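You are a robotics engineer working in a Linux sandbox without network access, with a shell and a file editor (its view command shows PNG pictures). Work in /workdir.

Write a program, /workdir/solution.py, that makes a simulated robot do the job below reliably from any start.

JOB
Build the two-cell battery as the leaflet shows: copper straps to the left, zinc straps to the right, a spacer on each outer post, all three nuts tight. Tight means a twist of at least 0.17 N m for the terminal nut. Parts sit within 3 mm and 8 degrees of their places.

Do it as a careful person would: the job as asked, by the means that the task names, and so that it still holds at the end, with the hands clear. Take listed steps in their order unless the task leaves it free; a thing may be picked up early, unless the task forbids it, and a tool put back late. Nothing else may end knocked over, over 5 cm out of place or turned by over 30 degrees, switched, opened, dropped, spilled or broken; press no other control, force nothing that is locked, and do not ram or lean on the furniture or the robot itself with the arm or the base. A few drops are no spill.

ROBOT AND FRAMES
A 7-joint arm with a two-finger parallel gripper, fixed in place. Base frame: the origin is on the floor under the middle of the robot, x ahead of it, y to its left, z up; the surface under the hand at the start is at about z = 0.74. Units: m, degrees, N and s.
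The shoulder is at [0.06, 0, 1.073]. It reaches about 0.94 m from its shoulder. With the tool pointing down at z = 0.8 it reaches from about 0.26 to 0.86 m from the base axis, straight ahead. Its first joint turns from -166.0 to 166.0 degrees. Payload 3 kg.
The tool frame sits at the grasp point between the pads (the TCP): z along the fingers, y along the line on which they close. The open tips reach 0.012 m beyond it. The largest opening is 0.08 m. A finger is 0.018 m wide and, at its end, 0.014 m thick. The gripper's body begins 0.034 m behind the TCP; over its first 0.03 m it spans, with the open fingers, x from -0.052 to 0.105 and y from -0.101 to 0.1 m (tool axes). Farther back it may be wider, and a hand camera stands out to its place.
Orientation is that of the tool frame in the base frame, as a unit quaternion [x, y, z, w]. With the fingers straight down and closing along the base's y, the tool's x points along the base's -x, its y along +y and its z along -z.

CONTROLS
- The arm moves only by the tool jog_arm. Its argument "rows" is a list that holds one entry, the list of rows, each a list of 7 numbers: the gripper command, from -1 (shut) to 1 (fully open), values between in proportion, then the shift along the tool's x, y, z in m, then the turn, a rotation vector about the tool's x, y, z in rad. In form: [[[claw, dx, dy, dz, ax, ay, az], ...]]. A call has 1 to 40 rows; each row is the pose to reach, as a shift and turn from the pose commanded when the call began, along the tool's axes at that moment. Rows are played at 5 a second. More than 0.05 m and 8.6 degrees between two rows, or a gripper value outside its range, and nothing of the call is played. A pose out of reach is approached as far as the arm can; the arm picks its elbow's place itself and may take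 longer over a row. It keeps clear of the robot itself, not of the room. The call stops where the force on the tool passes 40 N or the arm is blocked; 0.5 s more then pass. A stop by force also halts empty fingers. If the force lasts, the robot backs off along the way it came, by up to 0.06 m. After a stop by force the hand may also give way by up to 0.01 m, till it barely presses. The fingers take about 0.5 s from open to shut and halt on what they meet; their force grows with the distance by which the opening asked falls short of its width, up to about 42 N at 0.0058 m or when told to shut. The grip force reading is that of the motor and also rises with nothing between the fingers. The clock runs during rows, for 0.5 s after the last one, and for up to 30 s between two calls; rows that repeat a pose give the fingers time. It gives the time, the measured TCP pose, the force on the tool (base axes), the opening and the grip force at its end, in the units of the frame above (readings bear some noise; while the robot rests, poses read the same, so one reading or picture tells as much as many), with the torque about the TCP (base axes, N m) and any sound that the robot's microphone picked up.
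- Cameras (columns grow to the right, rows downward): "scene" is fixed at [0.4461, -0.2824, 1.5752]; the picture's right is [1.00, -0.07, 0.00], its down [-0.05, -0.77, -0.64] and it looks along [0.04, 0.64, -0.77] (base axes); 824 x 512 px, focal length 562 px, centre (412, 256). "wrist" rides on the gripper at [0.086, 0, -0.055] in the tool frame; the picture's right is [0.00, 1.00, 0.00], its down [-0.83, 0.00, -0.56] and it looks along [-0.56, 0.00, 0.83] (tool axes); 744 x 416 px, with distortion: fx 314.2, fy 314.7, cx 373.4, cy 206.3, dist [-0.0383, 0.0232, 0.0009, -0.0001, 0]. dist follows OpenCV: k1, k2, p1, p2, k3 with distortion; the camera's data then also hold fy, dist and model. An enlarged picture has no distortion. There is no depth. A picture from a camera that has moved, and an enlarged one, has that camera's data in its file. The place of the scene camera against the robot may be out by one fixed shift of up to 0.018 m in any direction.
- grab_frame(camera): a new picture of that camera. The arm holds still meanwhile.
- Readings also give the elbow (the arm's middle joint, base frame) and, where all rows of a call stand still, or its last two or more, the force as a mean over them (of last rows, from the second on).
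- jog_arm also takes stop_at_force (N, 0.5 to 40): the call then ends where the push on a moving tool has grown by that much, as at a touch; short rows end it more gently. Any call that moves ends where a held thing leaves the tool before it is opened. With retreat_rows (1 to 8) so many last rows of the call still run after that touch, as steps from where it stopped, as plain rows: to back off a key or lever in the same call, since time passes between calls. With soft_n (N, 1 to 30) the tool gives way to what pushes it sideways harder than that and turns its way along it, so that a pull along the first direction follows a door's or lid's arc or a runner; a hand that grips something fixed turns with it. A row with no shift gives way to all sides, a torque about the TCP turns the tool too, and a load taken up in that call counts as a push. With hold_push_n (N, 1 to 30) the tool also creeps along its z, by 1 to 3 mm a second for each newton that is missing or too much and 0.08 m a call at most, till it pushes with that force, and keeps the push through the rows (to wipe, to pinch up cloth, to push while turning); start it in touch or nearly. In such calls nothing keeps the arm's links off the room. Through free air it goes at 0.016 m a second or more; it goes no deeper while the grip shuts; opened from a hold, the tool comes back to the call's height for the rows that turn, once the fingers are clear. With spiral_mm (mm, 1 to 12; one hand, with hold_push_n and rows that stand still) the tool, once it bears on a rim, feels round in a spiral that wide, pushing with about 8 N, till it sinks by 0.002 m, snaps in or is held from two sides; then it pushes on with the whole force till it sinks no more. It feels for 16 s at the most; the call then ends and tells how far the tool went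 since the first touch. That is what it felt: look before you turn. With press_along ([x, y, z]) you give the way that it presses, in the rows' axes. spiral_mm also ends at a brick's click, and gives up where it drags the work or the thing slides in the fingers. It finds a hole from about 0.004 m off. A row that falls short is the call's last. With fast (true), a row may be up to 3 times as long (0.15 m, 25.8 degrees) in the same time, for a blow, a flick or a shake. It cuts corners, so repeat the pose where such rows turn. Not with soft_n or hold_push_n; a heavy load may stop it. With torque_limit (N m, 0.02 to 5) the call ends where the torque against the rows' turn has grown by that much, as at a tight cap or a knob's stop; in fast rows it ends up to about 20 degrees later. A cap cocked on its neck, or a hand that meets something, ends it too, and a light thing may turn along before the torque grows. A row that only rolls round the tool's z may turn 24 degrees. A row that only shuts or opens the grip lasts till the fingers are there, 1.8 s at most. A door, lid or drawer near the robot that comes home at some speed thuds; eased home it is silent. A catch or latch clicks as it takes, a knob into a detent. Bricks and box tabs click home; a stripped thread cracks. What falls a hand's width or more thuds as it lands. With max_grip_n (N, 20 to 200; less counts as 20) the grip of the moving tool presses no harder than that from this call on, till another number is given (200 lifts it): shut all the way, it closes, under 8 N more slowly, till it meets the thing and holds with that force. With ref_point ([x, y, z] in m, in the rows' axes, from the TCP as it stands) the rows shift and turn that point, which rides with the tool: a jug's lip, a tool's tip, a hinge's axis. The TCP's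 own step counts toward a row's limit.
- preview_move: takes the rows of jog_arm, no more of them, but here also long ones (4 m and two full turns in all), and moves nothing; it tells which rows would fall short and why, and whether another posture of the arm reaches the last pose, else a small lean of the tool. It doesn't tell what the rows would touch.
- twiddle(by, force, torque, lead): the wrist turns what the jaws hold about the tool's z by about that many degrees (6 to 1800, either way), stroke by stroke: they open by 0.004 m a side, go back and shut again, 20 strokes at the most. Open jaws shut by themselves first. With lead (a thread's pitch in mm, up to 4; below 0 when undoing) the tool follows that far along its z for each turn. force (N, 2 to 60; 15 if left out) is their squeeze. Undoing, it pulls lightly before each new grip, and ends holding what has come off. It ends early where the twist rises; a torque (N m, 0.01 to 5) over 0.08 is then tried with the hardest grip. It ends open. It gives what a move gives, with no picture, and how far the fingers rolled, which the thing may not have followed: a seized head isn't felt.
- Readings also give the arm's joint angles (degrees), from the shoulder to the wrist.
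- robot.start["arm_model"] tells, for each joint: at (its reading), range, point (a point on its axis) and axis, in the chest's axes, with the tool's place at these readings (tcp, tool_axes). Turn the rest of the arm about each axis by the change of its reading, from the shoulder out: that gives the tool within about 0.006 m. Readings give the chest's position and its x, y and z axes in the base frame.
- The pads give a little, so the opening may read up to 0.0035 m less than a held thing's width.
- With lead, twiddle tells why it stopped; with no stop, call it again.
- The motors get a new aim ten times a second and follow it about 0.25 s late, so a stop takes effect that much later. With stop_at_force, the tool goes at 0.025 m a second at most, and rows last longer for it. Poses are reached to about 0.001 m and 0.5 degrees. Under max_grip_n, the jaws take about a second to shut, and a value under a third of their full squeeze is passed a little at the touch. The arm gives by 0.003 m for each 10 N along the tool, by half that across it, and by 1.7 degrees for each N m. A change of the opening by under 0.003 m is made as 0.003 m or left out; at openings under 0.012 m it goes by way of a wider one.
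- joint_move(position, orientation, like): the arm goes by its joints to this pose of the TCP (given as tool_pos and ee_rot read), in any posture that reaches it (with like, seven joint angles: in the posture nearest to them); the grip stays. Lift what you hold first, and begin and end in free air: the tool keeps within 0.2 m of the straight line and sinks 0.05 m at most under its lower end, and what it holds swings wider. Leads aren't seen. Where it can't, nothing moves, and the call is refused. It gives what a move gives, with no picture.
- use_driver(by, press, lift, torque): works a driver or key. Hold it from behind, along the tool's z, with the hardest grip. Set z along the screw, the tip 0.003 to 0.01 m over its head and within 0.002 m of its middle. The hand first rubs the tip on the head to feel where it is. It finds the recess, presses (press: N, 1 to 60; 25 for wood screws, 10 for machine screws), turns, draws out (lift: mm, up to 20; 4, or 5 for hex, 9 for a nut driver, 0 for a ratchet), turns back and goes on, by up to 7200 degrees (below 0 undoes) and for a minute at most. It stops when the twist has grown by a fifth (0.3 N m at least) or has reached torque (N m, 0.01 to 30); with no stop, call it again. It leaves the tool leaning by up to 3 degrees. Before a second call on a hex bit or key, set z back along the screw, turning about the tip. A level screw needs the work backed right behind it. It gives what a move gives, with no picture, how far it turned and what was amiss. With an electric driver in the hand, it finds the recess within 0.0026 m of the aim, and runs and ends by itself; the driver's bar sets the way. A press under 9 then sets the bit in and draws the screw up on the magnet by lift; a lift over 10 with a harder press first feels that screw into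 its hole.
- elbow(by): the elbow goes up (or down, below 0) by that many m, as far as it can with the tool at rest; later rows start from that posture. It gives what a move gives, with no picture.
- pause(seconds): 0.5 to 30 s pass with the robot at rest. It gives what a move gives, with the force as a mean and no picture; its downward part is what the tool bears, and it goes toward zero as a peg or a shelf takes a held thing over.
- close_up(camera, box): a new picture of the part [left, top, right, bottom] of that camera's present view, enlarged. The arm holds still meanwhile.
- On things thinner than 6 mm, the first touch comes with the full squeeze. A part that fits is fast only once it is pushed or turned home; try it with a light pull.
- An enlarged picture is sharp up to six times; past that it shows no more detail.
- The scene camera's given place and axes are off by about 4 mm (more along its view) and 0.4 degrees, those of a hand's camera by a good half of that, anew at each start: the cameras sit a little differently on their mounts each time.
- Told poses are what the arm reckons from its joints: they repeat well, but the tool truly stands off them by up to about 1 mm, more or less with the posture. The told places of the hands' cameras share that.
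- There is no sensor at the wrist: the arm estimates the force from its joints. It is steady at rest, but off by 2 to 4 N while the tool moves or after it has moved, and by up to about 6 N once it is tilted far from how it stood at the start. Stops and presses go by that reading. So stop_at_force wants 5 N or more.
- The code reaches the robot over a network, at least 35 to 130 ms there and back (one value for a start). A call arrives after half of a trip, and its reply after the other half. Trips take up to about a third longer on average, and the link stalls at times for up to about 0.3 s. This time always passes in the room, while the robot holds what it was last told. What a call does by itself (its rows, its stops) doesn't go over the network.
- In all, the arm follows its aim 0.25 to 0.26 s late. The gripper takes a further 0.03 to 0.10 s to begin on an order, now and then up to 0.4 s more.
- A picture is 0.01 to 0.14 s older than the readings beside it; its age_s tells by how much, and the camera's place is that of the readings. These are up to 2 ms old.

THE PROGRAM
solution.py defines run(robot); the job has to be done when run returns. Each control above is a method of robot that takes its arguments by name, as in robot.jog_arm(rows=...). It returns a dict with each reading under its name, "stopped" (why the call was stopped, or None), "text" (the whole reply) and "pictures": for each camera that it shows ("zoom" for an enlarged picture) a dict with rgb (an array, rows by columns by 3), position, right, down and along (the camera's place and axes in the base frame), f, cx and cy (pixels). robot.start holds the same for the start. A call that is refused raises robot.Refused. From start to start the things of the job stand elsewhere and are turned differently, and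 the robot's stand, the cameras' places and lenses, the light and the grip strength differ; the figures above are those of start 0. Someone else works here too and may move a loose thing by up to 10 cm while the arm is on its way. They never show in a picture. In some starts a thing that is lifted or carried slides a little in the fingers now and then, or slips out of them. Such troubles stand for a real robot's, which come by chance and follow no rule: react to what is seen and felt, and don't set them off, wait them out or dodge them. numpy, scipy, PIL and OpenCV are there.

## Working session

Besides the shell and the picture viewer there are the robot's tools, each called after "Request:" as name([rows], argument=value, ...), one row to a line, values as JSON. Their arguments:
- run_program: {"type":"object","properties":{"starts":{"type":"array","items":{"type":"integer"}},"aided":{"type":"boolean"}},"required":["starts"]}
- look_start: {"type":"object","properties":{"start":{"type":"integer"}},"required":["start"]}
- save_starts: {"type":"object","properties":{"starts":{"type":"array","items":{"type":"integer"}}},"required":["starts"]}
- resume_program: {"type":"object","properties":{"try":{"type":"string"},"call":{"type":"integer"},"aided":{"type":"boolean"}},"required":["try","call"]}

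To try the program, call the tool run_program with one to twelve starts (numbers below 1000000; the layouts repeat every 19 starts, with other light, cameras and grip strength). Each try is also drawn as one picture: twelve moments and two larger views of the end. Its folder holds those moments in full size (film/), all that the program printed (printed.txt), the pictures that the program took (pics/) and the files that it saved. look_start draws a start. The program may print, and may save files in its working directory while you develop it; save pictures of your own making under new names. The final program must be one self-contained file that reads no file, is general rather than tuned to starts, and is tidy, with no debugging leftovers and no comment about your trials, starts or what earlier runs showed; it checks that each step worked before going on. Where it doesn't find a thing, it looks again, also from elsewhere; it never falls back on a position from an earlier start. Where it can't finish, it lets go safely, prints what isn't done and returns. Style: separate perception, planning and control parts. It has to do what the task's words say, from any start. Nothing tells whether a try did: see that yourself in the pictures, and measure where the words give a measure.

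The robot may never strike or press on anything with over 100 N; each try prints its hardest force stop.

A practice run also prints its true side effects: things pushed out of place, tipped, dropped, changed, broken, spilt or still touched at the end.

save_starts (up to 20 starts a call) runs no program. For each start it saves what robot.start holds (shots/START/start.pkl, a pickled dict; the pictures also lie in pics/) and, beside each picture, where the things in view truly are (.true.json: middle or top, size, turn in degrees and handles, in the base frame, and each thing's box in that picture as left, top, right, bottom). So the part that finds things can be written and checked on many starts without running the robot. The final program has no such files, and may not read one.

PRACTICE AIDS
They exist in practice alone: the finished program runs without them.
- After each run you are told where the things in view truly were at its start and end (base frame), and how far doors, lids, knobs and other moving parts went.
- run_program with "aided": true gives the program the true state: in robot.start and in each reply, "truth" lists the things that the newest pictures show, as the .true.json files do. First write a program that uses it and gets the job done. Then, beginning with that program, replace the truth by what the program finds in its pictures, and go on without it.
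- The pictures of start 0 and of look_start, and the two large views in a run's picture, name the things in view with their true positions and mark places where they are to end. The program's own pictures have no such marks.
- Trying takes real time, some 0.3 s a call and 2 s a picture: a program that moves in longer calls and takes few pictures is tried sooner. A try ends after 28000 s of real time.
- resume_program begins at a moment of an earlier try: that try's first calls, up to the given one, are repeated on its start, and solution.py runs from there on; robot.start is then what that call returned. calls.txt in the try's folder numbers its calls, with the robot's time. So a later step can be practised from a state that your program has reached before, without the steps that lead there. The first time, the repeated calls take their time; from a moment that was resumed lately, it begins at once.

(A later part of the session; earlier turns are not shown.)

```bash
cd /workdir; cat dev/src/10_geometry.py dev/src/20_shapes.py dev/src/25_scene.py
```

```text
"""Builds the two-cell battery: jars, copper sleeves, pots, spacers, zinc rods, nuts.

Every thing is described by a few tubes and boxes. Perception matches the edges of
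these shapes to pictures of the wrist camera, planning picks grasps and regrasps that
keep the hand clear of them, and control carries the moves out and checks each step.
Lengths are in metres, angles in degrees, poses are 4 x 4 matrices.
"""
import copy
import itertools
from contextlib import contextmanager, suppress
from dataclasses import dataclass, field, replace
from functools import cache, cached_property

import cv2
import numpy as np
from scipy.optimize import least_squares
from scipy.spatial.transform import Rotation, Slerp

# ======================================================================================
# Geometry
# ======================================================================================

EX, EY, UP = np.eye(3)


def unit(v):
    return v / np.maximum(np.linalg.norm(v, axis=-1, keepdims=True), 1e-12)


def heading(angle):
    a = np.radians(angle)
    return np.stack([np.cos(a), np.sin(a), np.zeros_like(a)], axis=-1)


def bearing(v):
    return np.degrees(np.arctan2(v[..., 1], v[..., 0]))


def wrap(angle, middle=0.0):
    return (angle - middle + 180.0) % 360.0 - 180.0 + middle


def turn(axis, angle):
    """Rotation matrices about an axis, for one angle or an array of them."""
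    return Rotation.from_rotvec(np.multiply.outer(np.radians(angle), axis)).as_matrix()


def pose(position=(0.0, 0.0, 0.0), rotation=np.eye(3)):
    position, rotation = np.asarray(position, float), np.asarray(rotation, float)
    T = np.zeros(np.broadcast_shapes(position.shape[:-1], rotation.shape[:-2]) + (4, 4))
    T[..., :3, :3], T[..., :3, 3], T[..., 3, 3] = rotation, position, 1.0
    return T


def invert(T):
    return np.linalg.inv(T)


def apply(T, points):
    """Points (n, 3), or one point, carried by one pose or by a stack of poses."""
    points = np.asarray(points, T.dtype)
    if points.ndim == 1:
        return T[..., :3, :3] @ points + T[..., :3, 3]
    return points @ np.swapaxes(T[..., :3, :3], -1, -2) + T[..., None, :3, 3]


def shifted(T, offset):
    return pose(T[..., :3, 3] + offset, T[..., :3, :3])


def at_height(T, z):
    return shifted(T, UP * (z - T[2, 3]))


def midway(A, B):
    half = Rotation.from_matrix(A[:3, :3].T @ B[:3, :3]).as_rotvec() / 2
    return pose((A[:3, 3] + B[:3, 3]) / 2, A[:3, :3] @ Rotation.from_rotvec(half).as_matrix())


def separation(A, B):
    """Distance and angle between poses."""
    between = np.swapaxes(A[..., :3, :3], -1, -2) @ B[..., :3, :3]
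    return (np.linalg.norm(A[..., :3, 3] - B[..., :3, 3], axis=-1),
            np.degrees(Rotation.from_matrix(between).magnitude()))


def lean(T):
    """Angle between the z axis of a pose and the upward direction."""
    return np.degrees(np.arccos(np.clip(T[..., 2, 2], -1.0, 1.0)))


def span(a, b):
    return np.linalg.norm((np.asarray(a) - b)[..., :2], axis=-1)


def grid(*axes):
    return np.stack(np.meshgrid(*axes, indexing="ij"), axis=-1).reshape(-1, len(axes))


def steps(low, high, step):
    return np.linspace(low, high, int(np.ceil((high - low) / step - 1e-9)) + 1)


# ======================================================================================
# The shapes of the kit
# ======================================================================================

def slab(start, ray, low, high):
    """The stretch of each ray that lies between two bounds."""
    ray = np.where(np.abs(ray) < 1e-9, 1e-9, ray)
    a, b = (low - start) / ray, (high - start) / ray
    return np.minimum(a, b), np.maximum(a, b)


def shared(*stretches):
    """The length that stretches of rays have in common, from just past their start."""
    begins, ends = zip(*stretches)
    return np.maximum(np.min(ends, axis=0) - np.maximum(np.max(begins, axis=0), 3e-4), 0.0)


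@dataclass
class Tube:
    """Upright tube, or a solid cylinder if it has no bore. A floor closes the bore.

    Bevel and sink are the chamfers of its outer and inner rims; a floor has none.
    """
    material: str
    radius: float
    low: float
    high: float
    bore: float = 0.0
    floor: float = 0.0
    x: float = 0.0
    bevel: float = 0.0
    sink: float = 0.0

    @property
    def middle(self):
        return np.array([self.x, 0.0, (self.low + self.high) / 2])

    def distance(self, p):
        """Signed distance to the outer hull."""
        side = np.hypot(p[..., 0] - self.x, p[..., 1]) - self.radius
        end = np.maximum(self.low - p[..., 2], p[..., 2] - self.high)
        outside = np.hypot(np.maximum(side, 0), np.maximum(end, 0))
        return outside + np.minimum(np.maximum(side, end), 0)

    def blocks(self, start, ray):
        """Which rays of sight run through the wall."""
        if self.material == "glass":
            return np.zeros(len(start), bool)
        flat, way = start[:, :2] - [self.x, 0.0], ray[:, :2]
        speed = (way ** 2).sum(axis=1) + 1e-12
        nearest = -(flat * way).sum(axis=1) / speed
        gap = ((flat + way * nearest[:, None]) ** 2).sum(axis=1)
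        outer, inner = (np.sqrt(np.maximum(r * r - gap, 0.0) / speed)
                        for r in (self.radius, self.bore))
        cut = max(self.bevel, self.sink)
        solid = slab(start[:, 2], ray[:, 2], self.low + cut, self.high - cut)
        hollow = slab(start[:, 2], ray[:, 2], self.low + max(cut, self.floor), self.high - cut)
        return (shared(solid, (nearest - outer, nearest + outer))
                - shared(hollow, (nearest - inner, nearest + inner))) > 3e-4

    def ring(self, radius, z, count):
        out = heading(np.arange(count) * 360.0 / count)
        return out * radius + [self.x, 0.0, z], out

    def edges(self, step):
        """Rows of point, tangent and the normals of the two faces that meet there."""
        corners = []
        for z, up in ((self.high, 1), (self.low, -1)):
            rims = [(self.radius, self.bevel, 1)]
            if self.bore and (up > 0 or not self.floor):
                rims.append((self.bore, self.sink, -1))
            for radius, cut, side in rims:
                if cut and (up > 0 or not self.floor):
                    corners.append((radius - side * cut, z, (0, up), (side, up)))
                    corners.append((radius, z - up * cut, (side, up), (side, 0)))
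                else:
                    corners.append((radius, z, (0, up), (side, 0)))
        rows = []
        for radius, z, *normals in corners:
            p, out = self.ring(radius, z, max(10, int(6.3 * (radius + 0.006) / step)))
            faces = [unit(side * out + up * UP) for side, up in normals]
            rows.append(np.stack([p, np.cross(UP, out), *faces], axis=1))
        return np.concatenate(rows)

    def outline(self, eye, step):
        """The two lines along which the side is seen edge-on, for one eye or many."""
        to_eye = (eye - [self.x, 0.0, 0.0]) * [1, 1, 0]
        far = np.maximum(np.linalg.norm(to_eye, axis=-1, keepdims=True), 1e-6)
        c = np.minimum(self.radius / far, 1.0)
        toward, across = to_eye / far * c, np.cross(UP, to_eye / far) * np.sqrt(1 - c * c)
        count = int((self.high - self.low) / step)
        z = self.low + (self.high - self.low) * (np.arange(count) + 0.5) / max(count, 1)
        axis = np.outer(z, UP) + [self.x, 0.0, 0.0]
        return np.concatenate([axis + self.radius * (toward + s * across)[..., None, :]
                               for s in (1, -1)], axis=-2)

    def core(self, step):
        """A few points inside the wall."""
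        levels = np.clip(round((self.high - self.low) / step), 1, 5)
        heights = self.low + (self.high - self.low) * (np.arange(levels) + 0.5) / levels
        return np.concatenate([self.ring((self.radius + self.bore) / 2, z, 5)[0] for z in heights])

    def hull(self, step):
        rings = [(self.radius, z) for z in steps(self.low, self.high, step)]
        rings += itertools.product(steps(0.0, self.radius, step)[:-1], (self.low, self.high))
        return np.concatenate([self.ring(r, z, 1 + int(6.3 * r / step))[0] for r, z in rings])


@dataclass
class Box:
    material: str
    low: tuple
    high: tuple

    @property
    def middle(self):
        return np.add(self.low, self.high) / 2

    def distance(self, p):
        q = np.maximum(np.subtract(self.low, p), np.subtract(p, self.high))
        return np.linalg.norm(np.maximum(q, 0), axis=-1) + np.minimum(q.max(axis=-1), 0)

    def blocks(self, start, ray):
        begins, ends = slab(start, ray, np.array(self.low), np.array(self.high))
        return shared(*zip(begins.T, ends.T)) > 3e-4

    def edges(self, step):
        rows, axes = [], np.eye(3)
        for a, sb, sc in itertools.product(range(3), (-1, 1), (-1, 1)):
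            b, c = (a + 1) % 3, (a + 2) % 3
            count = int((self.high[a] - self.low[a]) / step)
            for k in range(count):
                p = np.where(sb * axes[b] + sc * axes[c] > 0, self.high, self.low)
                p[a] += (self.high[a] - self.low[a]) * (k + 0.5) / count
                rows.append([p, axes[a], sb * axes[b], sc * axes[c]])
        return np.array(rows).reshape(-1, 4, 3)

    def outline(self, eye, step):
        return np.zeros(eye.shape[:-1] + (0, 3))

    def core(self, step):
        size = np.subtract(self.high, self.low)
        counts = np.clip(np.round(size / min(step, size.max() / 4)), 1, 4)
        return self.low + size * grid(*[(np.arange(n) + 0.5) / n for n in counts])

    def hull(self, step):
        p = grid(*[steps(a, b, step) for a, b in zip(self.low, self.high)])
        return p[self.distance(p) > -1e-6]


@dataclass(eq=False)
class Shape:
    """A rigid thing: origin under its axis, z up, x toward its strap if it has one.

    The first piece is the body. Fine edges are sampled at the given step. Mark is the
    index of the piece whose colour is the easiest to spot.
    """
    name: str
    pieces: list
    step: float
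    lug: Tube = None
    mark: int = 0

    @property
    def body(self):
        return self.pieces[0]

    @property
    def middle(self):
        return self.body.middle

    @cached_property
    def hull(self):
        return np.concatenate([piece.hull(4 * self.step) for piece in self.pieces])

    @cached_property
    def skin(self):
        return np.concatenate([piece.hull(0.0025) for piece in self.pieces]).astype(np.float32)

    @cached_property
    def size(self):
        return np.linalg.norm(self.hull - self.middle, axis=1).max()

    @cached_property
    def fine_edges(self):
        return self.edges(self.step)

    @cached_property
    def coarse_edges(self):
        return self.edges(4 * self.step)

    @cached_property
    def cores(self):
        """For each material, points that lie within it."""
        materials = dict.fromkeys(piece.material for piece in self.pieces)
        return {m: np.concatenate([p.core(12 * self.step) for p in self.pieces if p.material == m])
                for m in materials}

    @property
    def round(self):
        return isinstance(self.body, Tube) and not self.lug

    def edges(self, step):
        """The edges of all pieces, but for those that are buried in another piece."""
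        rows = []
        for piece in self.pieces:
            edges = piece.edges(step)
            beside = edges[:, 0] + 3e-4 * (edges[:, 2] + edges[:, 3])
            gaps = [other.distance(beside) for other in self.pieces if other is not piece]
            rows.append(edges[np.min(gaps + [np.ones(len(edges))], axis=0) > 0])
        return np.concatenate(rows)

    def blocks(self, start, ray):
        return np.any([piece.blocks(start, ray) for piece in self.pieces], axis=0)

    def distance(self, p):
        return np.min([piece.distance(p) for piece in self.pieces], axis=0)


def lug_at(top):
    return Tube("brass", 0.009, top - 0.004, top, bore=0.00347, sink=0.0007, x=STRAP_REACH)


TABLE_Z = 0.74
POST_PITCH, STRAP_REACH = 0.100, 0.050
THREAD, THREAD_LEAD = 0.006, 0.001
BASE_TOP, SEAT_TOP, FLANGE_TOP, STUD_TOP = 0.012, 0.0226, 0.102, 0.121

SLEEVE_LUG, ROD_LUG = lug_at(0.090), lug_at(0.090)
JAR = Shape("jar", [Tube("glass", 0.0294, 0.0, 0.058, bore=0.0275, floor=0.004)], 0.002)
SLEEVE = Shape("copper sleeve", [
    Tube("copper", 0.0245, 0.0, 0.070, bore=0.0237),
    Box("copper", (0.0227, -0.006, 0.070), (0.0243, 0.006, 0.0888)),
    Box("copper", (0.0227, -0.006, 0.0872), (0.0420, 0.006, 0.0888)),
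    SLEEVE_LUG], 0.0015, lug=SLEEVE_LUG)
POT = Shape("porous pot", [
    Tube("clay", 0.017, 0.0, 0.083, bore=0.0139, floor=0.004, bevel=0.0015, sink=0.0015)], 0.0015)
ROD = Shape("zinc rod", [
    Tube("steel", 0.007, 0.0, 0.105, bevel=0.001),
    Box("steel", (0.006, -0.005, 0.087), (0.042, 0.005, 0.089)),
    ROD_LUG], 0.0012, lug=ROD_LUG, mark=2)
SPACER = Shape("spacer", [Tube("steel", 0.01005, 0.0, 0.004, bore=0.00347, sink=0.0007)], 0.0008)
NUT = Shape("nut", [
    Tube("brass", 0.01156, 0.004, 0.014, bore=0.0033, bevel=0.001),
    Tube("brass", 0.008, 0.0, 0.004, bore=0.0033)], 0.0008)

PARTS = (JAR, SLEEVE, POT, ROD, SPACER, NUT)

POST_PIECES = [Tube("brass", 0.010, FLANGE_TOP - 0.005, FLANGE_TOP),
               Tube("brass", 0.003, FLANGE_TOP, STUD_TOP, bevel=0.001),
               Tube("black", 0.009, BASE_TOP, FLANGE_TOP - 0.005)]
POST = Shape("post", POST_PIECES, 0.0008)
BASE = Shape("base", [
    Box("dark wood", (-0.1446, -0.0496, 0.0), (0.1446, 0.0496, BASE_TOP)),
    Box("red", (-0.118, -0.045, BASE_TOP), (-0.082, -0.027, BASE_TOP + 0.0002)),
    *[Tube("black", 0.036, BASE_TOP, SEAT_TOP, bore=0.032, x=x) for x in (-0.05, 0.05)],
    *[Tube(t.material, t.radius, t.low, t.high, x=x * POST_PITCH, bevel=t.bevel)
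      for t in POST_PIECES for x in (-1, 0, 1)]], 0.002)
BOARD = Shape("parts board", [
    Box("wood", (-0.125, -0.024, 0.0), (0.125, 0.024, 0.008)),
    *[Box("pedestal", (x - 0.005, -0.020, 0.008), (x + 0.005, 0.020, 0.016))
      for x in (0.05, 0.10)]], 0.003)
BLOCK = Shape("rod block", [Box("wood", (-0.05, -0.05, 0.0), (0.05, 0.05, 0.04))], 0.003)
SOCKET_FLOOR = 0.005
LEAFLET = Shape("leaflet", [Box("print", (0.0, -0.21, 0.0), (0.001, 0.21, 0.326))], 0.005)
LEAFLET_LEAN = 35.6


# ======================================================================================
# What is known of the scene
# ======================================================================================

@dataclass(eq=False)
class Thing:
    shape: Shape
    pose: np.ndarray
    settled: bool = False


@dataclass
class Scene:
    """The table's origin is the middle of its near edge, and its x points away.

    Sockets are the poses in the block from which rods have been drawn. Barred are tool poses
    that the arm has failed to get to.
    """
    table: np.ndarray
    table_size: np.ndarray
    things: list = field(default_factory=list)
    sockets: list = field(default_factory=list)
    barred: list = field(default_factory=list)

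    def all(self, shape):
        return [thing for thing in self.things if thing.shape is shape]

    def loose(self, shape):
        return [thing for thing in self.all(shape) if not thing.settled]

    def take(self, part):
        self.things.remove(part)
        if part.shape is ROD and lean(part.pose) < 10.0 and part.pose[2, 3] < TABLE_Z + 0.012:
            self.sockets.append(upright(part.pose, SOCKET.depth * UP))

    def free_sockets(self):
        rods = [rod.pose[:3, 3] for rod in self.all(ROD)]
        return [T for T in self.sockets if all(span(T[:3, 3], rod) > 0.01 for rod in rods)]

    def overhang(self, points):
        """How far points lie beyond the table's sides or its far edge."""
        local = apply(invert(self.table), points)
        return np.maximum(local[..., 0] - self.table_size[0],
                          np.abs(local[..., 1]) - self.table_size[1] / 2)

    def besides(self, *left_out):
        return [(t.shape, t.pose) for t in self.things if t not in left_out]


class Ground:
    """Height map of the table and what stands on it, widened by several margins.

    Whatever clears the map can also be lifted straight up. Beyond the table there may
    be walls, except on the robot's side.
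    """
    CELL, WALL = 0.002, 2.0
    MARGINS = np.array([0.002, 0.004, 0.008, 0.014, 0.022], np.float32)

    def __init__(self, scene, without=(), walls=WALL):
        self.barred = scene.barred
        self.frame = invert(scene.table @ pose((-0.2, -0.7, 0.0)))
        heights = np.full((int(1.2 / self.CELL), int(1.4 / self.CELL)), walls, np.float32)
        self.shape = heights.shape
        depth, half = scene.table_size / [1, 2]
        heights[:round((0.2 + depth) / self.CELL),
                round((0.7 - half) / self.CELL):round((0.7 + half) / self.CELL)] = TABLE_Z
        heights[:round(0.17 / self.CELL)] = TABLE_Z
        for thing in scene.things:
            if thing not in without:
                points = apply(thing.pose, thing.shape.skin)
                np.maximum.at(heights.ravel(), self.cells(points), points[:, 2])
        discs = [cv2.getStructuringElement(cv2.MORPH_ELLIPSE, (2 * round(m / self.CELL) + 1,) * 2)
                 for m in self.MARGINS]
        self.maps = np.stack([cv2.dilate(heights, disc).ravel() for disc in discs], axis=1)

    def cells(self, points):
        frame = self.frame.astype(points.dtype)
        xy = (points[..., :2] @ frame[:2, :2].T + frame[:2, 3]) / self.CELL
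        row, column = (np.clip(xy[..., k].astype(np.int32), 0, self.shape[k] - 1) for k in (0, 1))
        return row * self.shape[1] + column

    def height(self, points, level=0):
        return self.maps[self.cells(points), level]

    def headroom(self, T, points, walls=True):
        """For each pose and margin, the least height of the points over the map."""
        room = [np.zeros((0, len(self.MARGINS)))]
        for first in range(0, len(T), 128):
            placed = apply(T[first:first + 128].astype(np.float32), points)
            heights = self.maps[self.cells(placed)]
            if not walls:
                heights[heights == self.WALL] = TABLE_Z
            room.append((placed[..., 2:] - heights).min(axis=1))
        return np.concatenate(room)
```

```bash
cd /workdir; cat dev/src/30_vision.py dev/src/35_search.py
```

```text
# ======================================================================================
# Perception: pictures, and matching shapes to them
# ======================================================================================

# A tint is log(R/G), log(B/G), counted from that of the table top. The tints of a material
# lie within some width of a line between two ends.
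TINTS = {
    "table": ((-0.02, 0.02), (0.01, -0.01), 0.045),
    "brass": ((0.20, -0.50), (0.42, -1.05), 0.10),
    "copper": ((0.50, -0.33), (0.90, -0.70), 0.08),
    "clay": ((0.20, -0.20), (0.24, -0.26), 0.045),
    "steel": ((0.09, -0.09), (0.16, -0.18), 0.05),
    "paper": ((0.11, -0.11), (0.16, -0.16), 0.05),
    "wood": ((0.33, -0.38), (0.46, -0.54), 0.06),
    "dark wood": ((0.28, -0.15), (0.45, -0.32), 0.06),
    "red": ((0.55, -0.12), (1.10, -0.17), 0.09),
}
DIRECTIONS = 8
FAIR = 0.48


class Camera:
    """What has been learnt about the wrist camera: its seat and its colour cast."""

    def __init__(self):
        self.seat = pose()
        self.cast = np.zeros(2, np.float32)


class View:
    """One undistorted picture. Cover holds, for each pixel, how far off a finger hides it."""

    def __init__(self, picture, camera, fingers=()):
        self.rgb = np.asarray(picture["rgb"], np.uint8)
        axes = np.column_stack([picture["right"], picture["down"], picture["along"]])
        self.told = pose(picture["position"], Rotation.from_matrix(axes).as_matrix())
        self.f = float(picture["f"])
        self.centre = np.array([picture["cx"], picture["cy"]], np.float32) - 0.5
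        self.camera = camera
        self.height, self.width = self.rgb.shape[:2]
        self.cover = np.full((self.height, self.width), np.inf, np.float32)
        for uv, depth in sorted(map(self.project, fingers), key=lambda seen: -seen[1].min()):
            self.hide(uv, depth.min())
        self.maps = {}

    def hide(self, uv, depth):
        outline = cv2.convexHull(np.clip(uv, -1e4, 1e4).astype(np.int32))
        cv2.fillConvexPoly(self.cover, outline, depth)

    @property
    def pose(self):
        return self.told @ self.camera.seat

    @property
    def eye(self):
        return self.pose[:3, 3]

    def pixels(self, local):
        depth = np.maximum(local[..., 2], 1e-3)
        return local[..., :2] * (self.f / depth)[..., None] + self.centre, depth

    def project(self, points):
        return self.pixels(apply(invert(self.pose), points))

    def cells(self, uv, depth):
        """Flat pixel indices, and whether a point at that depth shows there."""
        u, v = np.rint(uv[..., 0]), np.rint(uv[..., 1])
        inside = (u >= 2) & (u < self.width - 2) & (v >= 2) & (v < self.height - 2)
        index = np.where(inside, v * self.width + u, 0).astype(np.int32)
        return index, inside & (depth < self.cover.ravel()[index])

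    def blurred(self, width):
        return cv2.GaussianBlur(self.rgb.astype(np.float32), (0, 0), width) + 8.0

    @cached_property
    def tint(self):
        logs = np.log(self.blurred(0.7))
        return cv2.GaussianBlur(logs[..., ::2] - logs[..., 1:2], (0, 0), 0.7)

    @cached_property
    def slopes(self):
        """Colour gradients along u and v, in units of the picture's own noise."""
        sharp, level, slopes = self.blurred(0.7), self.blurred(3.0), []
        for way in ((1, 0), (0, 1)):
            slope = cv2.Sobel(sharp, cv2.CV_32F, *way, scale=0.125) / level
            colour = cv2.GaussianBlur(slope[..., ::2] - slope[..., 1:2], (0, 0), 0.7)
            slopes.append(np.dstack([slope.mean(axis=2), colour]))
        du, dv = slopes
        noise = np.median(np.linalg.norm(du[::3, ::3], axis=2))
        return du / (2.5 * noise + 0.004), dv / (2.5 * noise + 0.004)

    def edge_strength(self, du, dv, nu, nv):
        across, along = du * nu + dv * nv, du * nv - dv * nu
        across, along = (np.sqrt(np.einsum("...c,...c", g, g)) for g in (across, along))
        return np.maximum(across - along, 0.0)

    def edge_map(self, spread):
        """For each direction of an edge's normal: is there one within spread pixels?"""
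        if spread not in self.maps:
            disc = cv2.getStructuringElement(cv2.MORPH_ELLIPSE, (2 * spread + 1,) * 2)
            layers = []
            for nu, nv, _ in heading(np.arange(DIRECTIONS) * 180.0 / DIRECTIONS).tolist():
                strength = self.edge_strength(*self.slopes, nu, nv)
                layer = cv2.dilate(strength ** 2 / (strength ** 2 + 4.0), disc)
                layers.append(cv2.GaussianBlur(layer, (0, 0), 0.5 * spread + 0.3))
            layers = np.maximum(np.array(layers) - 0.5 * np.mean(layers, axis=0), 0.0)
            self.maps[spread] = (255 * layers).astype(np.uint8).reshape(DIRECTIONS, -1)
        return self.maps[spread]

    def likeness(self, material):
        """How much each pixel looks like the material, from 0 to 255. Glass shows as edges."""
        if material == "glass":
            return self.edge_map(2).max(axis=0).reshape(self.cover.shape) * np.isinf(self.cover)
        if material not in self.maps:
            first, last, width = map(np.float32, TINTS[material])
            line, off = last - first, self.tint - self.camera.cast - first
            off -= np.clip(off @ line / (line @ line), 0, 1)[..., None] * line
            far = (off[..., 0] ** 2 + off[..., 1] ** 2) / width ** 2
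            self.maps[material] = (255 / (1 + far ** 2)).astype(np.uint8)
        return self.maps[material]


@dataclass
class Fit:
    """Quality is how well the edges in sight match, seen their share and count their number."""
    pose: np.ndarray
    quality: float = 0.0
    seen: float = 0.0
    count: int = 0

    @property
    def evidence(self):
        return (self.quality - FAIR) * self.count


def visible_edges(shape, T, view, others):
    """Points and tangents, in the base frame, of the edges that the view shows."""
    eye = apply(invert(T), view.eye)
    rows = shape.fine_edges
    rays = unit(eye - rows[:, 0])
    rows = rows[np.einsum("nkc,nc->nk", rows[:, 2:], rays).max(axis=1) > 0.05]
    sides = np.concatenate([piece.outline(eye, shape.step) for piece in shape.pieces])
    points = apply(T, np.concatenate([rows[:, 0], sides]))
    tangents = np.concatenate([rows[:, 1], np.tile(UP, (len(sides), 1))]) @ T[:3, :3].T
    shown = view.cells(*view.project(points))[1]
    total = len(points)
    points, tangents = points[shown], tangents[shown]
    rays = unit(view.eye - points)
    free = np.ones(len(points), bool)
    for other, place in [(shape, T), *others]:
        to_other = apply(place, other.middle) - points
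        if (np.linalg.norm(np.cross(to_other, rays), axis=1) < other.size).any():
            free &= ~other.blocks(apply(invert(place), points), rays @ place[:3, :3])
    return points[free], tangents[free], free.sum() / max(total, 1)


def unexplained(view, scene):
    """A copy of the view that hides the edges of the known things, and the leaflet's print."""
    rest, lines = copy.copy(view), np.zeros(view.cover.shape, np.uint8)
    for thing in scene.things:
        points, tangents, _ = visible_edges(thing.shape, thing.pose, view, scene.besides(thing))
        ends = points[:, None] + thing.shape.step * np.array([[-0.6], [0.6]]) * tangents[:, None]
        cv2.polylines(lines, np.rint(view.project(ends)[0]).astype(np.int32), False, 1, 5)
    rest.cover = np.where(lines, np.float32(0.0), view.cover)
    for leaflet in scene.all(LEAFLET):
        uv, depth = view.project(apply(leaflet.pose, LEAFLET.hull))
        if (depth > 0.03).any():
            rest.hide(uv[depth > 0.03], 0.0)
    return rest


def edge_candidates(view, points, tangents, pivot, reach, keep=5):
    """Looks across each edge point for edges in the picture.

    Gives their offsets and weights, the size of a pixel, and how a small shift and a
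    turn about the pivot move the point across its edge. All lengths are metres there.
    """
    uv, depth = view.project(points)
    along = unit(view.project(points + 1e-4 * tangents)[0] - uv)
    normal = np.column_stack([along[:, 1], -along[:, 0]])
    pixel = depth / view.f
    slant = -np.einsum("nc,nc->n", normal, uv - view.centre) / view.f
    across = np.column_stack([normal, slant]) @ view.pose[:3, :3].T
    jacobian = np.hstack([across, np.cross(points - pivot, across)])
    half = int(np.clip(reach / np.median(pixel), 3, 90))
    offsets = np.arange(-half, half + 1, dtype=np.float32)
    where = (uv[:, None] + normal[:, None] * offsets[:, None]).astype(np.float32)
    du, dv = (cv2.remap(s, where, None, cv2.INTER_LINEAR) for s in view.slopes)
    strength = view.edge_strength(du, dv, normal[:, None, :1], normal[:, None, 1:])
    strength *= view.cells(where, depth[:, None])[1]
    a, b, c = strength[:, :-2], strength[:, 1:-1], strength[:, 2:]
    weight = np.where((b > a) & (b >= c), b ** 2 / (b ** 2 + 2.0), 0.0)
    exact = offsets[1:-1] + np.clip(0.5 * (a - c) / np.minimum(a - 2 * b + c, -1e-6), -1, 1)
    best = np.argsort(-weight, axis=1)[:, :keep]
    return (np.take_along_axis(exact, best, 1) * pixel[:, None],
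            np.take_along_axis(weight, best, 1), pixel, jacobian)


def fit_shape(shape, guess, views, slack, reach, frame=np.eye(3), others=(), pivot=None):
    """Moves a shape till its edges lie on those of the pictures.

    Slack holds the expected errors of the guess: three shifts and three turns along the
    axes of the frame, about the pivot. Reach is how far off an edge may be at first.
    """
    pivot = shape.middle if pivot is None else pivot
    root = np.kron(np.eye(2), frame) * np.r_[slack[:3], np.radians(slack[3:])]
    prior = np.linalg.inv(root @ root.T)
    random = np.random.default_rng(0)
    T, moved, quality, seen = guess, np.zeros(6), 0.0, 0.0
    for width, starts in ((reach, 40), (reach / 2.5, 12), (reach / 6, 1), (0.0, 0)):
        centre = apply(T, pivot)
        edges = [(v, *visible_edges(shape, T, v, others)) for v in views]
        found = [edge_candidates(v, p, t, centre, width) for v, p, t, _ in edges if len(p) > 5]
        if not found:
            return Fit(guess)
        offset, weight, pixel, J = (np.concatenate(column) for column in zip(*found))
        sharp = np.hypot(0.6 * pixel, 0.00008)[:, None]
        if not starts:
            quality = (weight * np.exp(-0.125 * (offset / sharp) ** 2)).max(axis=1).mean()
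            seen = sum(share for *_, share in edges)
            break
        x = random.normal(size=(starts, 6)) @ root.T
        x *= np.minimum(1.0, 0.4 * width / np.sqrt(((x @ J.T) ** 2).mean(axis=1)))[:, None]
        x[0] = 0.0
        for blur in width * np.array([0.25, 0.17, 0.12, 0.08, 0.05, 0.03, 0.015, 0.0, 0.0]):
            sigma = np.hypot(sharp, blur)
            miss = offset - (x @ J.T)[..., None]
            vote = weight * np.exp(-0.5 * (miss / sigma) ** 2)
            mass = vote.sum(axis=2) + 0.15
            scale = 0.3 / (mass * sigma[:, 0] ** 2)
            H = np.einsum("kn,ni,nj->kij", (mass - 0.15) * scale, J, J, optimize=True) + prior
            g = ((vote * miss).sum(axis=2) * scale) @ J - (x + moved) @ prior
            x += np.linalg.solve(H, g[..., None])[..., 0]
        cost = 0.5 * np.einsum("ki,ij,kj->k", x + moved, prior, x + moved)
        step = x[np.argmax(0.3 * np.log(mass).sum(axis=1) - cost)]
        moved += step
        R = Rotation.from_rotvec(step[3:]).as_matrix()
        T = pose(centre + step[:3] - R @ centre, R) @ T
    return Fit(T, float(quality), float(seen), len(offset))


def calibrate(camera, base, views, rounds=2):
    """Finds the camera's true seat from views of the base. Gives the base's pose, or None."""
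    marks = []
    for view in views:
        fit = fit_shape(BASE, base, [view], (0.003, 0.003, 0.003, 0.5, 0.5, 0.8), 0.009)
        if fit.quality > 0.4:
            points = visible_edges(BASE, fit.pose, view, ())[0][::5]
            marks.append((view, apply(invert(fit.pose), points), view.project(points)[0]))
    if len(marks) < 3:
        return None

    def poses(x):
        x = x * [*[0.002] * 3, *[0.004] * 3, 0.02, 0.02, 0.0003, 5.0]
        seat = pose(x[:3], Rotation.from_rotvec(x[3:6]).as_matrix())
        return seat, at_height(base, TABLE_Z) @ pose(x[6:9], turn(UP, x[9]))

    def misses(x):
        seat, place = poses(x)
        rows = [x]
        for view, local, seen in marks:
            uv, depth = view.pixels(apply(invert(view.told @ seat) @ place, local))
            miss = (uv - seen) * depth[:, None] / view.f
            rows.append(miss.ravel() / (0.0001 * np.sqrt(len(local))))
        return np.concatenate(rows)

    camera.seat, base = poses(least_squares(misses, np.zeros(10), diff_step=1e-3).x)
    return base if rounds == 1 else calibrate(camera, base, views, rounds - 1)


# ======================================================================================
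# Perception: finding the table and the things on it
# ======================================================================================

def blue_pixels(view):
    blueness = cv2.GaussianBlur(view.tint[..., 1] - view.tint[..., 0], (0, 0), 2.0)
    return (blueness > np.percentile(blueness, 90) - 0.11) & np.isinf(view.cover)


def find_table(views):
    """The rectangle round the blue table top, as an empty scene. None if there is none."""
    cell = 0.005
    ticks = np.arange(-1.3, 1.3, cell)
    floor = grid(ticks, ticks, [TABLE_Z])
    blue = np.zeros(len(floor), bool)
    for view in views:
        uv, depth = view.project(floor)
        index, shown = view.cells(uv, depth)
        blue |= shown & (depth > 0.05) & blue_pixels(view).ravel()[index]
    mask = cv2.morphologyEx(blue.reshape(len(ticks), -1).astype(np.uint8), cv2.MORPH_OPEN,
                            np.ones((3, 3), np.uint8))
    count, labels, stats, _ = cv2.connectedComponentsWithStats(
        cv2.dilate(mask, np.ones((19, 19), np.uint8)))
    if count < 2:
        return None
    top = floor[((labels == 1 + stats[1:, cv2.CC_STAT_AREA].argmax()) & (mask > 0)).ravel()]
    middle, size, angle = cv2.minAreaRect(top[:, :2].astype(np.float32))
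    middle = np.r_[middle, 0.0]
    quarters = round((bearing(middle) - angle) / 90.0)
    size, angle = np.roll(size, quarters) + cell, angle + 90.0 * quarters
    return Scene(pose(middle - heading(angle) * size[0] / 2, turn(UP, angle)), size)


def in_pieces(function, poses, size=2000):
    return np.concatenate([function(poses[k:k + size]) for k in range(0, len(poses), size)])


def colour_match(cores, poses, views):
    """For a stack of poses: how much the views show each material at its points."""
    total, weight = np.zeros(len(poses)), np.zeros(len(poses))
    for view in views:
        relative = (invert(view.pose) @ poses).astype(np.float32)
        for material in [material for material in cores if material in TINTS]:
            index, shown = view.cells(*view.pixels(apply(relative, cores[material])))
            total += (view.likeness(material).ravel()[index] * shown).mean(axis=1)
            weight += shown.mean(axis=1)
    return total / 255 / (weight + 0.3)


def edge_match(shape, poses, views, tolerance, most=60):
    """For a stack of poses: how well the views show the shape's edges near there."""
    edges = shape.coarse_edges[::1 + len(shape.coarse_edges) // most].astype(np.float32)
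    total, weight = np.zeros(len(poses)), np.zeros(len(poses))
    for view in views:
        uv, depth = view.project(apply(poses, shape.middle))
        margin = view.f * shape.size / depth
        near = (np.abs(uv - view.centre) < view.centre.max() + margin[:, None]).all(axis=1)
        if not near.any():
            continue
        relative = (invert(view.pose) @ poses[near]).astype(np.float32)
        eye = -np.einsum("nji,nj->ni", relative[:, :3, :3], relative[:, :3, 3])
        facing = np.any([eye @ edges[:, k].T > (edges[:, k] * edges[:, 0]).sum(axis=1)
                         for k in (2, 3)], axis=0)
        sides = shape.body.outline(eye, 6 * shape.step).astype(np.float32)
        points = np.concatenate([apply(relative, edges[:, 0]), apply(relative, sides)], axis=1)
        tangents = np.concatenate([edges[:, 1], np.tile(np.float32(UP), (sides.shape[1], 1))])
        t = tangents @ np.swapaxes(relative[:, :3, :3], 1, 2)
        du, dv = (t[..., k] * points[..., 2] - t[..., 2] * points[..., k] for k in (0, 1))
        direction = np.rint(np.arctan2(du, -dv) * (DIRECTIONS / np.pi)).astype(int) % DIRECTIONS
        index, shown = view.cells(*view.pixels(points))
        facing = np.hstack([facing, np.ones(sides.shape[:2], bool)])
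        spread = tolerance * view.f / np.median(depth[near])
        found = view.edge_map(2 if spread < 3.2 else 5)[direction, index]
        count = np.maximum(facing.sum(axis=1), 1)
        total[near] += (found * (shown & facing)).sum(axis=1) / count
        weight[near] += (shown & facing).sum(axis=1) / count
    return total / 255 / (weight + 0.5)


def clashes(shape, poses, scene):
    """Which poses would put the shape's body inside a thing that is already known."""
    core = shape.cores[shape.body.material]
    inside = np.zeros((len(poses), len(core)), bool)
    for other, place in scene.besides():
        near = np.linalg.norm(apply(poses, shape.middle) - apply(place, other.middle),
                              axis=1) < shape.size + other.size
        nests = getattr(other.body, "bore", 0.0) > getattr(shape.body, "radius", 1.0)
        if near.any() and not nests:
            inside[near] |= other.distance(apply(invert(place) @ poses[near], core)) < 0.0005
    return inside.mean(axis=1) > 0.45


def distinct(shape, poses, scores, count, apart):
    """Indices of the best poses that differ by some distance, two at most for one place."""
    marks = [shape.middle, 2 * shape.middle] + ([] if shape.round else [shape.size * EX])
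    marks, chosen, scores = apply(poses, np.array(marks)), [], scores.copy()
    while len(chosen) < count and scores.max() > 0:
        chosen.append(scores.argmax())
        gaps = np.linalg.norm(marks - marks[chosen[-1]], axis=2)
        same_place = gaps[:, 0] < apart
        scores[same_place if same_place[chosen].sum() > 1 else gaps.max(axis=1) < apart] = 0
    return chosen


def colour_at(piece, points, views):
    """How much the views show the piece's material round each of the points."""
    total, seen = np.zeros(len(points)), np.full(len(points), 0.3)
    share = 0.6 if piece.material in TINTS else 1.3
    breadth = share * np.median(np.ptp(piece.hull(0.01), axis=0))
    for view in views:
        uv, depth = view.project(points)
        index, shown = view.cells(uv, depth)
        if shown.any():
            blur = 1 + int(breadth * view.f / np.median(depth[shown]))
            total += cv2.blur(view.likeness(piece.material), (blur, blur)).ravel()[index] * shown
            seen += shown
    return total / 255 / seen


def resting_poses(shape, stance, spots, views, tolerance, most):
    """Batches of poses of a shape that rests in the stance, turned any way, on likely spots."""
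    turns = np.arange(0.0, 360.0, np.degrees(min(1.6 * tolerance / shape.size, 0.8)))
    rotations = turn(UP, [0.0] if shape.round and abs(stance[2, 2]) > 0.99 else turns) @ stance
    mark = shape.pieces[shape.mark]
    places = spots - UP * ((shape.hull - mark.middle) @ stance[2]).min()
    likely = colour_at(mark, places, views)
    best = np.argsort(-likely)[:most // len(rotations)]
    places = places[best[likely[best] > (0.08 if mark.material in TINTS else 0.0)]]
    for first in range(0, len(places), 1000):
        batch = places[first:first + 1000, None] - rotations @ mark.middle
        yield pose(batch, rotations).reshape(-1, 4, 4)


def guesses(shape, stances, spots, views, scene, tolerance, count):
    """The most likely rough poses of a shape."""
    def first_look(T):
        if shape is JAR:
            return edge_match(shape, T, views, tolerance, most=24)
        return colour_match(shape.cores, T, views)

    poses, scores = np.zeros((0, 4, 4)), np.zeros(0)
    most = (300000 if shape is JAR else 100000) // len(stances)
    for stance in stances:
        for more in resting_poses(shape, stance, spots, views, tolerance, most):
            poses, scores = np.r_[poses, more], np.r_[scores, in_pieces(first_look, more)]
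            best = np.argsort(-scores)[:15000]
            poses, scores = poses[best], scores[best]
    poses = poses[~clashes(shape, poses, scene)][:5000]
    if not len(poses):
        return []
    scores = in_pieces(lambda T: edge_match(shape, T, views, tolerance, most=100)
                       * (0.3 + colour_match(shape.cores, T, views)), poses)
    return poses[distinct(shape, poses, scores, count, 0.5 * shape.size)]


def find_leaflet(views, scene):
    """The leaflet faces the robot and leans back. Its white margin borders on the table."""
    half, stance = LEAFLET.body.high[1], turn(EY, LEAFLET_LEAN)
    across, up = np.linspace(-half + 0.01, half - 0.01, 8), np.linspace(0.02, 0.14, 3)
    margin = np.r_[grid([0.0], across, [0.007]), grid([0.0], [0.007 - half, half - 0.007], up)]
    border = np.r_[grid([0.0], across, [-0.012]),
                   grid([0.0], [-0.012 - half, half + 0.012], [0.02])]
    depth, play = scene.table_size / [1, 2] - [0.0, half]
    places = grid(np.arange(0.2, depth, 0.008), np.arange(-play, play, 0.008), [TABLE_Z])
    poses = scene.table @ pose(places[:, None], turn(UP, np.arange(-30.0, 31.0, 2.0)) @ stance)
    poses = poses.reshape(-1, 4, 4)
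    scores = in_pieces(lambda T: colour_match({"paper": margin}, T, views)
                       * colour_match({"table": border}, T, views), poses)
    if scores.max() < 0.2:
        return None
    return Thing(LEAFLET, poses[scores.argmax()])


def upright(T, pivot):
    """The pose stood upright by the least turn about a point of the thing."""
    axis = unit(np.cross(T[:3, 2], UP))
    R = turn(axis, lean(T)) @ T[:3, :3]
    return pose(apply(T, pivot) - R @ pivot, R)


def end_for_end(shape, T):
    return T @ pose(2 * shape.middle, turn(EX, 180.0))


def best_views(shape, T, views, count):
    """The views that show the most of a thing, and largest."""
    def worth(view):
        uv, depth = view.project(apply(T, shape.hull[::7]))
        return view.cells(uv, depth)[1].mean() ** 2 * view.f / np.median(depth)
    return sorted(views, key=worth, reverse=True)[:count]


def locate(shape, guess, views, others, error=0.003):
    """Refines a rough pose. A thing counts as level unless a leaning pose fits clearly better."""
    views = best_views(shape, guess, views, 4)
    yaw = np.degrees(error / shape.size) if not shape.round else 0.01
    level = Fit(guess)
    if lean(guess) < 30:
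        standing, floor = upright(guess, shape.middle), TABLE_Z + SOCKET_FLOOR * (shape is ROD)
        if standing[2, 3] < floor + 0.004:
            standing = at_height(standing, floor)
        level = fit_shape(shape, standing, views, (error, error, 0.0005, 0.1, 0.1, yaw), 3 * error,
                          others=others)
        if shape not in PARTS:
            return level
    tilt = np.degrees(min(error / shape.size, 0.2))
    free = fit_shape(shape, guess, views, (error, error, 0.003, tilt, tilt, tilt), 3 * error,
                     others=others)
    sunk = max(TABLE_Z - 0.001 - apply(free.pose, shape.hull)[:, 2].min(), 0.0)
    return free if free.quality > level.quality + 0.05 + 30.0 * sunk else level


def right_way_up(shape, fit, views, others, bias=1.0):
    """Turns a fit end for end, if the views speak for that more than bias times as much."""
    flipped = locate(shape, end_for_end(shape, fit.pose), views, others)
    return flipped if flipped.evidence > bias * max(fit.evidence, 20.0) else fit


def locate_held(shape, tool, hold, view, others):
    """Refines a part's pose in the fingers. It can slide and turn, but only along the pads."""
    fits = []
    for shift, angle in ((0.002, 4.0), (0.005, 12.0)):
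        slack = (shift, 0.0005, 1.3 * shift, 0.7, angle, 1.5 * angle)
        fits.append(fit_shape(shape, tool @ hold, [view], slack, 4 * shift, tool[:3, :3], others,
                              pivot=invert(hold)[:3, 3]))
        if fits[-1].quality > 0.62:
            break
    return max(fits, key=lambda fit: fit.quality)


def locate_post(post, view, others):
    """How far a post shows off its place, across the line of sight."""
    tip = apply(post, STUD_TOP * UP)
    sight = unit(tip - view.eye)
    level = unit(np.cross(UP, sight))
    frame = np.column_stack([level, np.cross(sight, level), sight])
    fit = fit_shape(POST, post, [view], (0.001, 0.001, 1e-5, 0.01, 0.01, 0.01), 0.003, frame,
                    others, pivot=STUD_TOP * UP)
    return apply(fit.pose, STUD_TOP * UP) - tip if fit.quality > FAIR else np.zeros(3)


def lying_stances(shape, tilt=90.0):
    """The two ways for a part to lie on its side; a lug then rests on the table too."""
    if shape.round:
        return turn(EY, [tilt, -tilt])
    roll = np.degrees(np.arccos((shape.body.radius - shape.lug.radius) / STRAP_REACH))
    return turn(EY, tilt) @ turn(UP, [roll, -roll])


def fallen_stances(shape):
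    """How a part may come to rest in the open after a fall."""
    if shape.round:
        return turn(EY, {SPACER: [0.0], NUT: [0.0, 25.0, 90.0, 180.0]}.get(shape, [0, 90, 180]))
    rolls = turn(UP, np.arange(0.0, 360.0, 45.0))
    return np.concatenate([turn(EY, [0.0, 150.0, 180.0]), lying_stances(shape),
                           turn(EY, 90.0) @ rolls])


def leaning_stances(shape):
    """How a part may come to rest against another thing."""
    if shape.round:
        tilts = np.array([20.0, 40.0, 58.0, 75.0])
        return turn(EY, tilts if shape is SPACER else np.r_[tilts, 180.0 - tilts])
    rolls = turn(UP, np.arange(0.0, 360.0, 45.0))
    return np.concatenate([turn(EY, tilt) @ rolls for tilt in (30.0, 60.0, 75.0, 115.0, 150.0)])


def table_spots(scene, step):
    """Points on the table's top, but for those under the leaflet."""
    depth, half = scene.table_size / [1, 2]
    spots = apply(scene.table, grid(steps(0.0, depth, step), steps(-half, half, step), [TABLE_Z]))
    leaflet = Ground(replace(scene, things=scene.all(LEAFLET)), walls=TABLE_Z)
    return spots[leaflet.height(spots, 2) < TABLE_Z + 0.002]


def search(shape, views, scene, near=None, anyhow=False, count=5):
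    """Fits of the shape to the views, the best first. Near is a point and a radius."""
    tolerance = 0.003 if shape in PARTS else 0.007
    spots = table_spots(scene, 1.4 * tolerance)
    if near:
        spots = spots[span(spots, near[0]) < near[1]]
    supports = Ground(scene, [t for t in scene.things if t.shape not in (BASE, BOARD, BLOCK)])
    raised = np.column_stack([spots[:, :2], supports.height(spots, 2 if shape is ROD else 0)])
    anywhere = np.r_[spots, raised[np.abs(raised[:, 2] - TABLE_Z - 0.025) < 0.02]]
    usual = {NUT: anywhere, SPACER: anywhere, ROD: spots + SOCKET_FLOOR * UP}.get(shape, spots)
    chances = [(turn(EY, [0.0, 25.0, 90.0] if shape is NUT else [0.0]), usual)]
    if anyhow and shape is JAR:
        views = [unexplained(view, scene) for view in views]
    if anyhow and shape in PARTS:
        gaps = [other.distance(apply(invert(T), anywhere)) for other, T in scene.besides()]
        chances += [(fallen_stances(shape), anywhere),
                    (leaning_stances(shape), anywhere[np.min(gaps, axis=0) < 1.3 * shape.size])]
    rough = [T for stances, places in chances
             for T in guesses(shape, stances, places, views, scene, tolerance, count)]
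    fits = [locate(shape, T, views, scene.besides(), tolerance) for T in rough]
    fits = [right_way_up(shape, fit, views, scene.besides())
            if shape in (JAR, POT, NUT) and lean(fit.pose) > 30.0 else fit
            for fit in fits if fit.quality > FAIR and fit.seen > 0.5]
    return sorted(fits, key=lambda fit: -fit.quality * (
        1.0 + colour_match(shape.cores, fit.pose[None], views)[0]))
```

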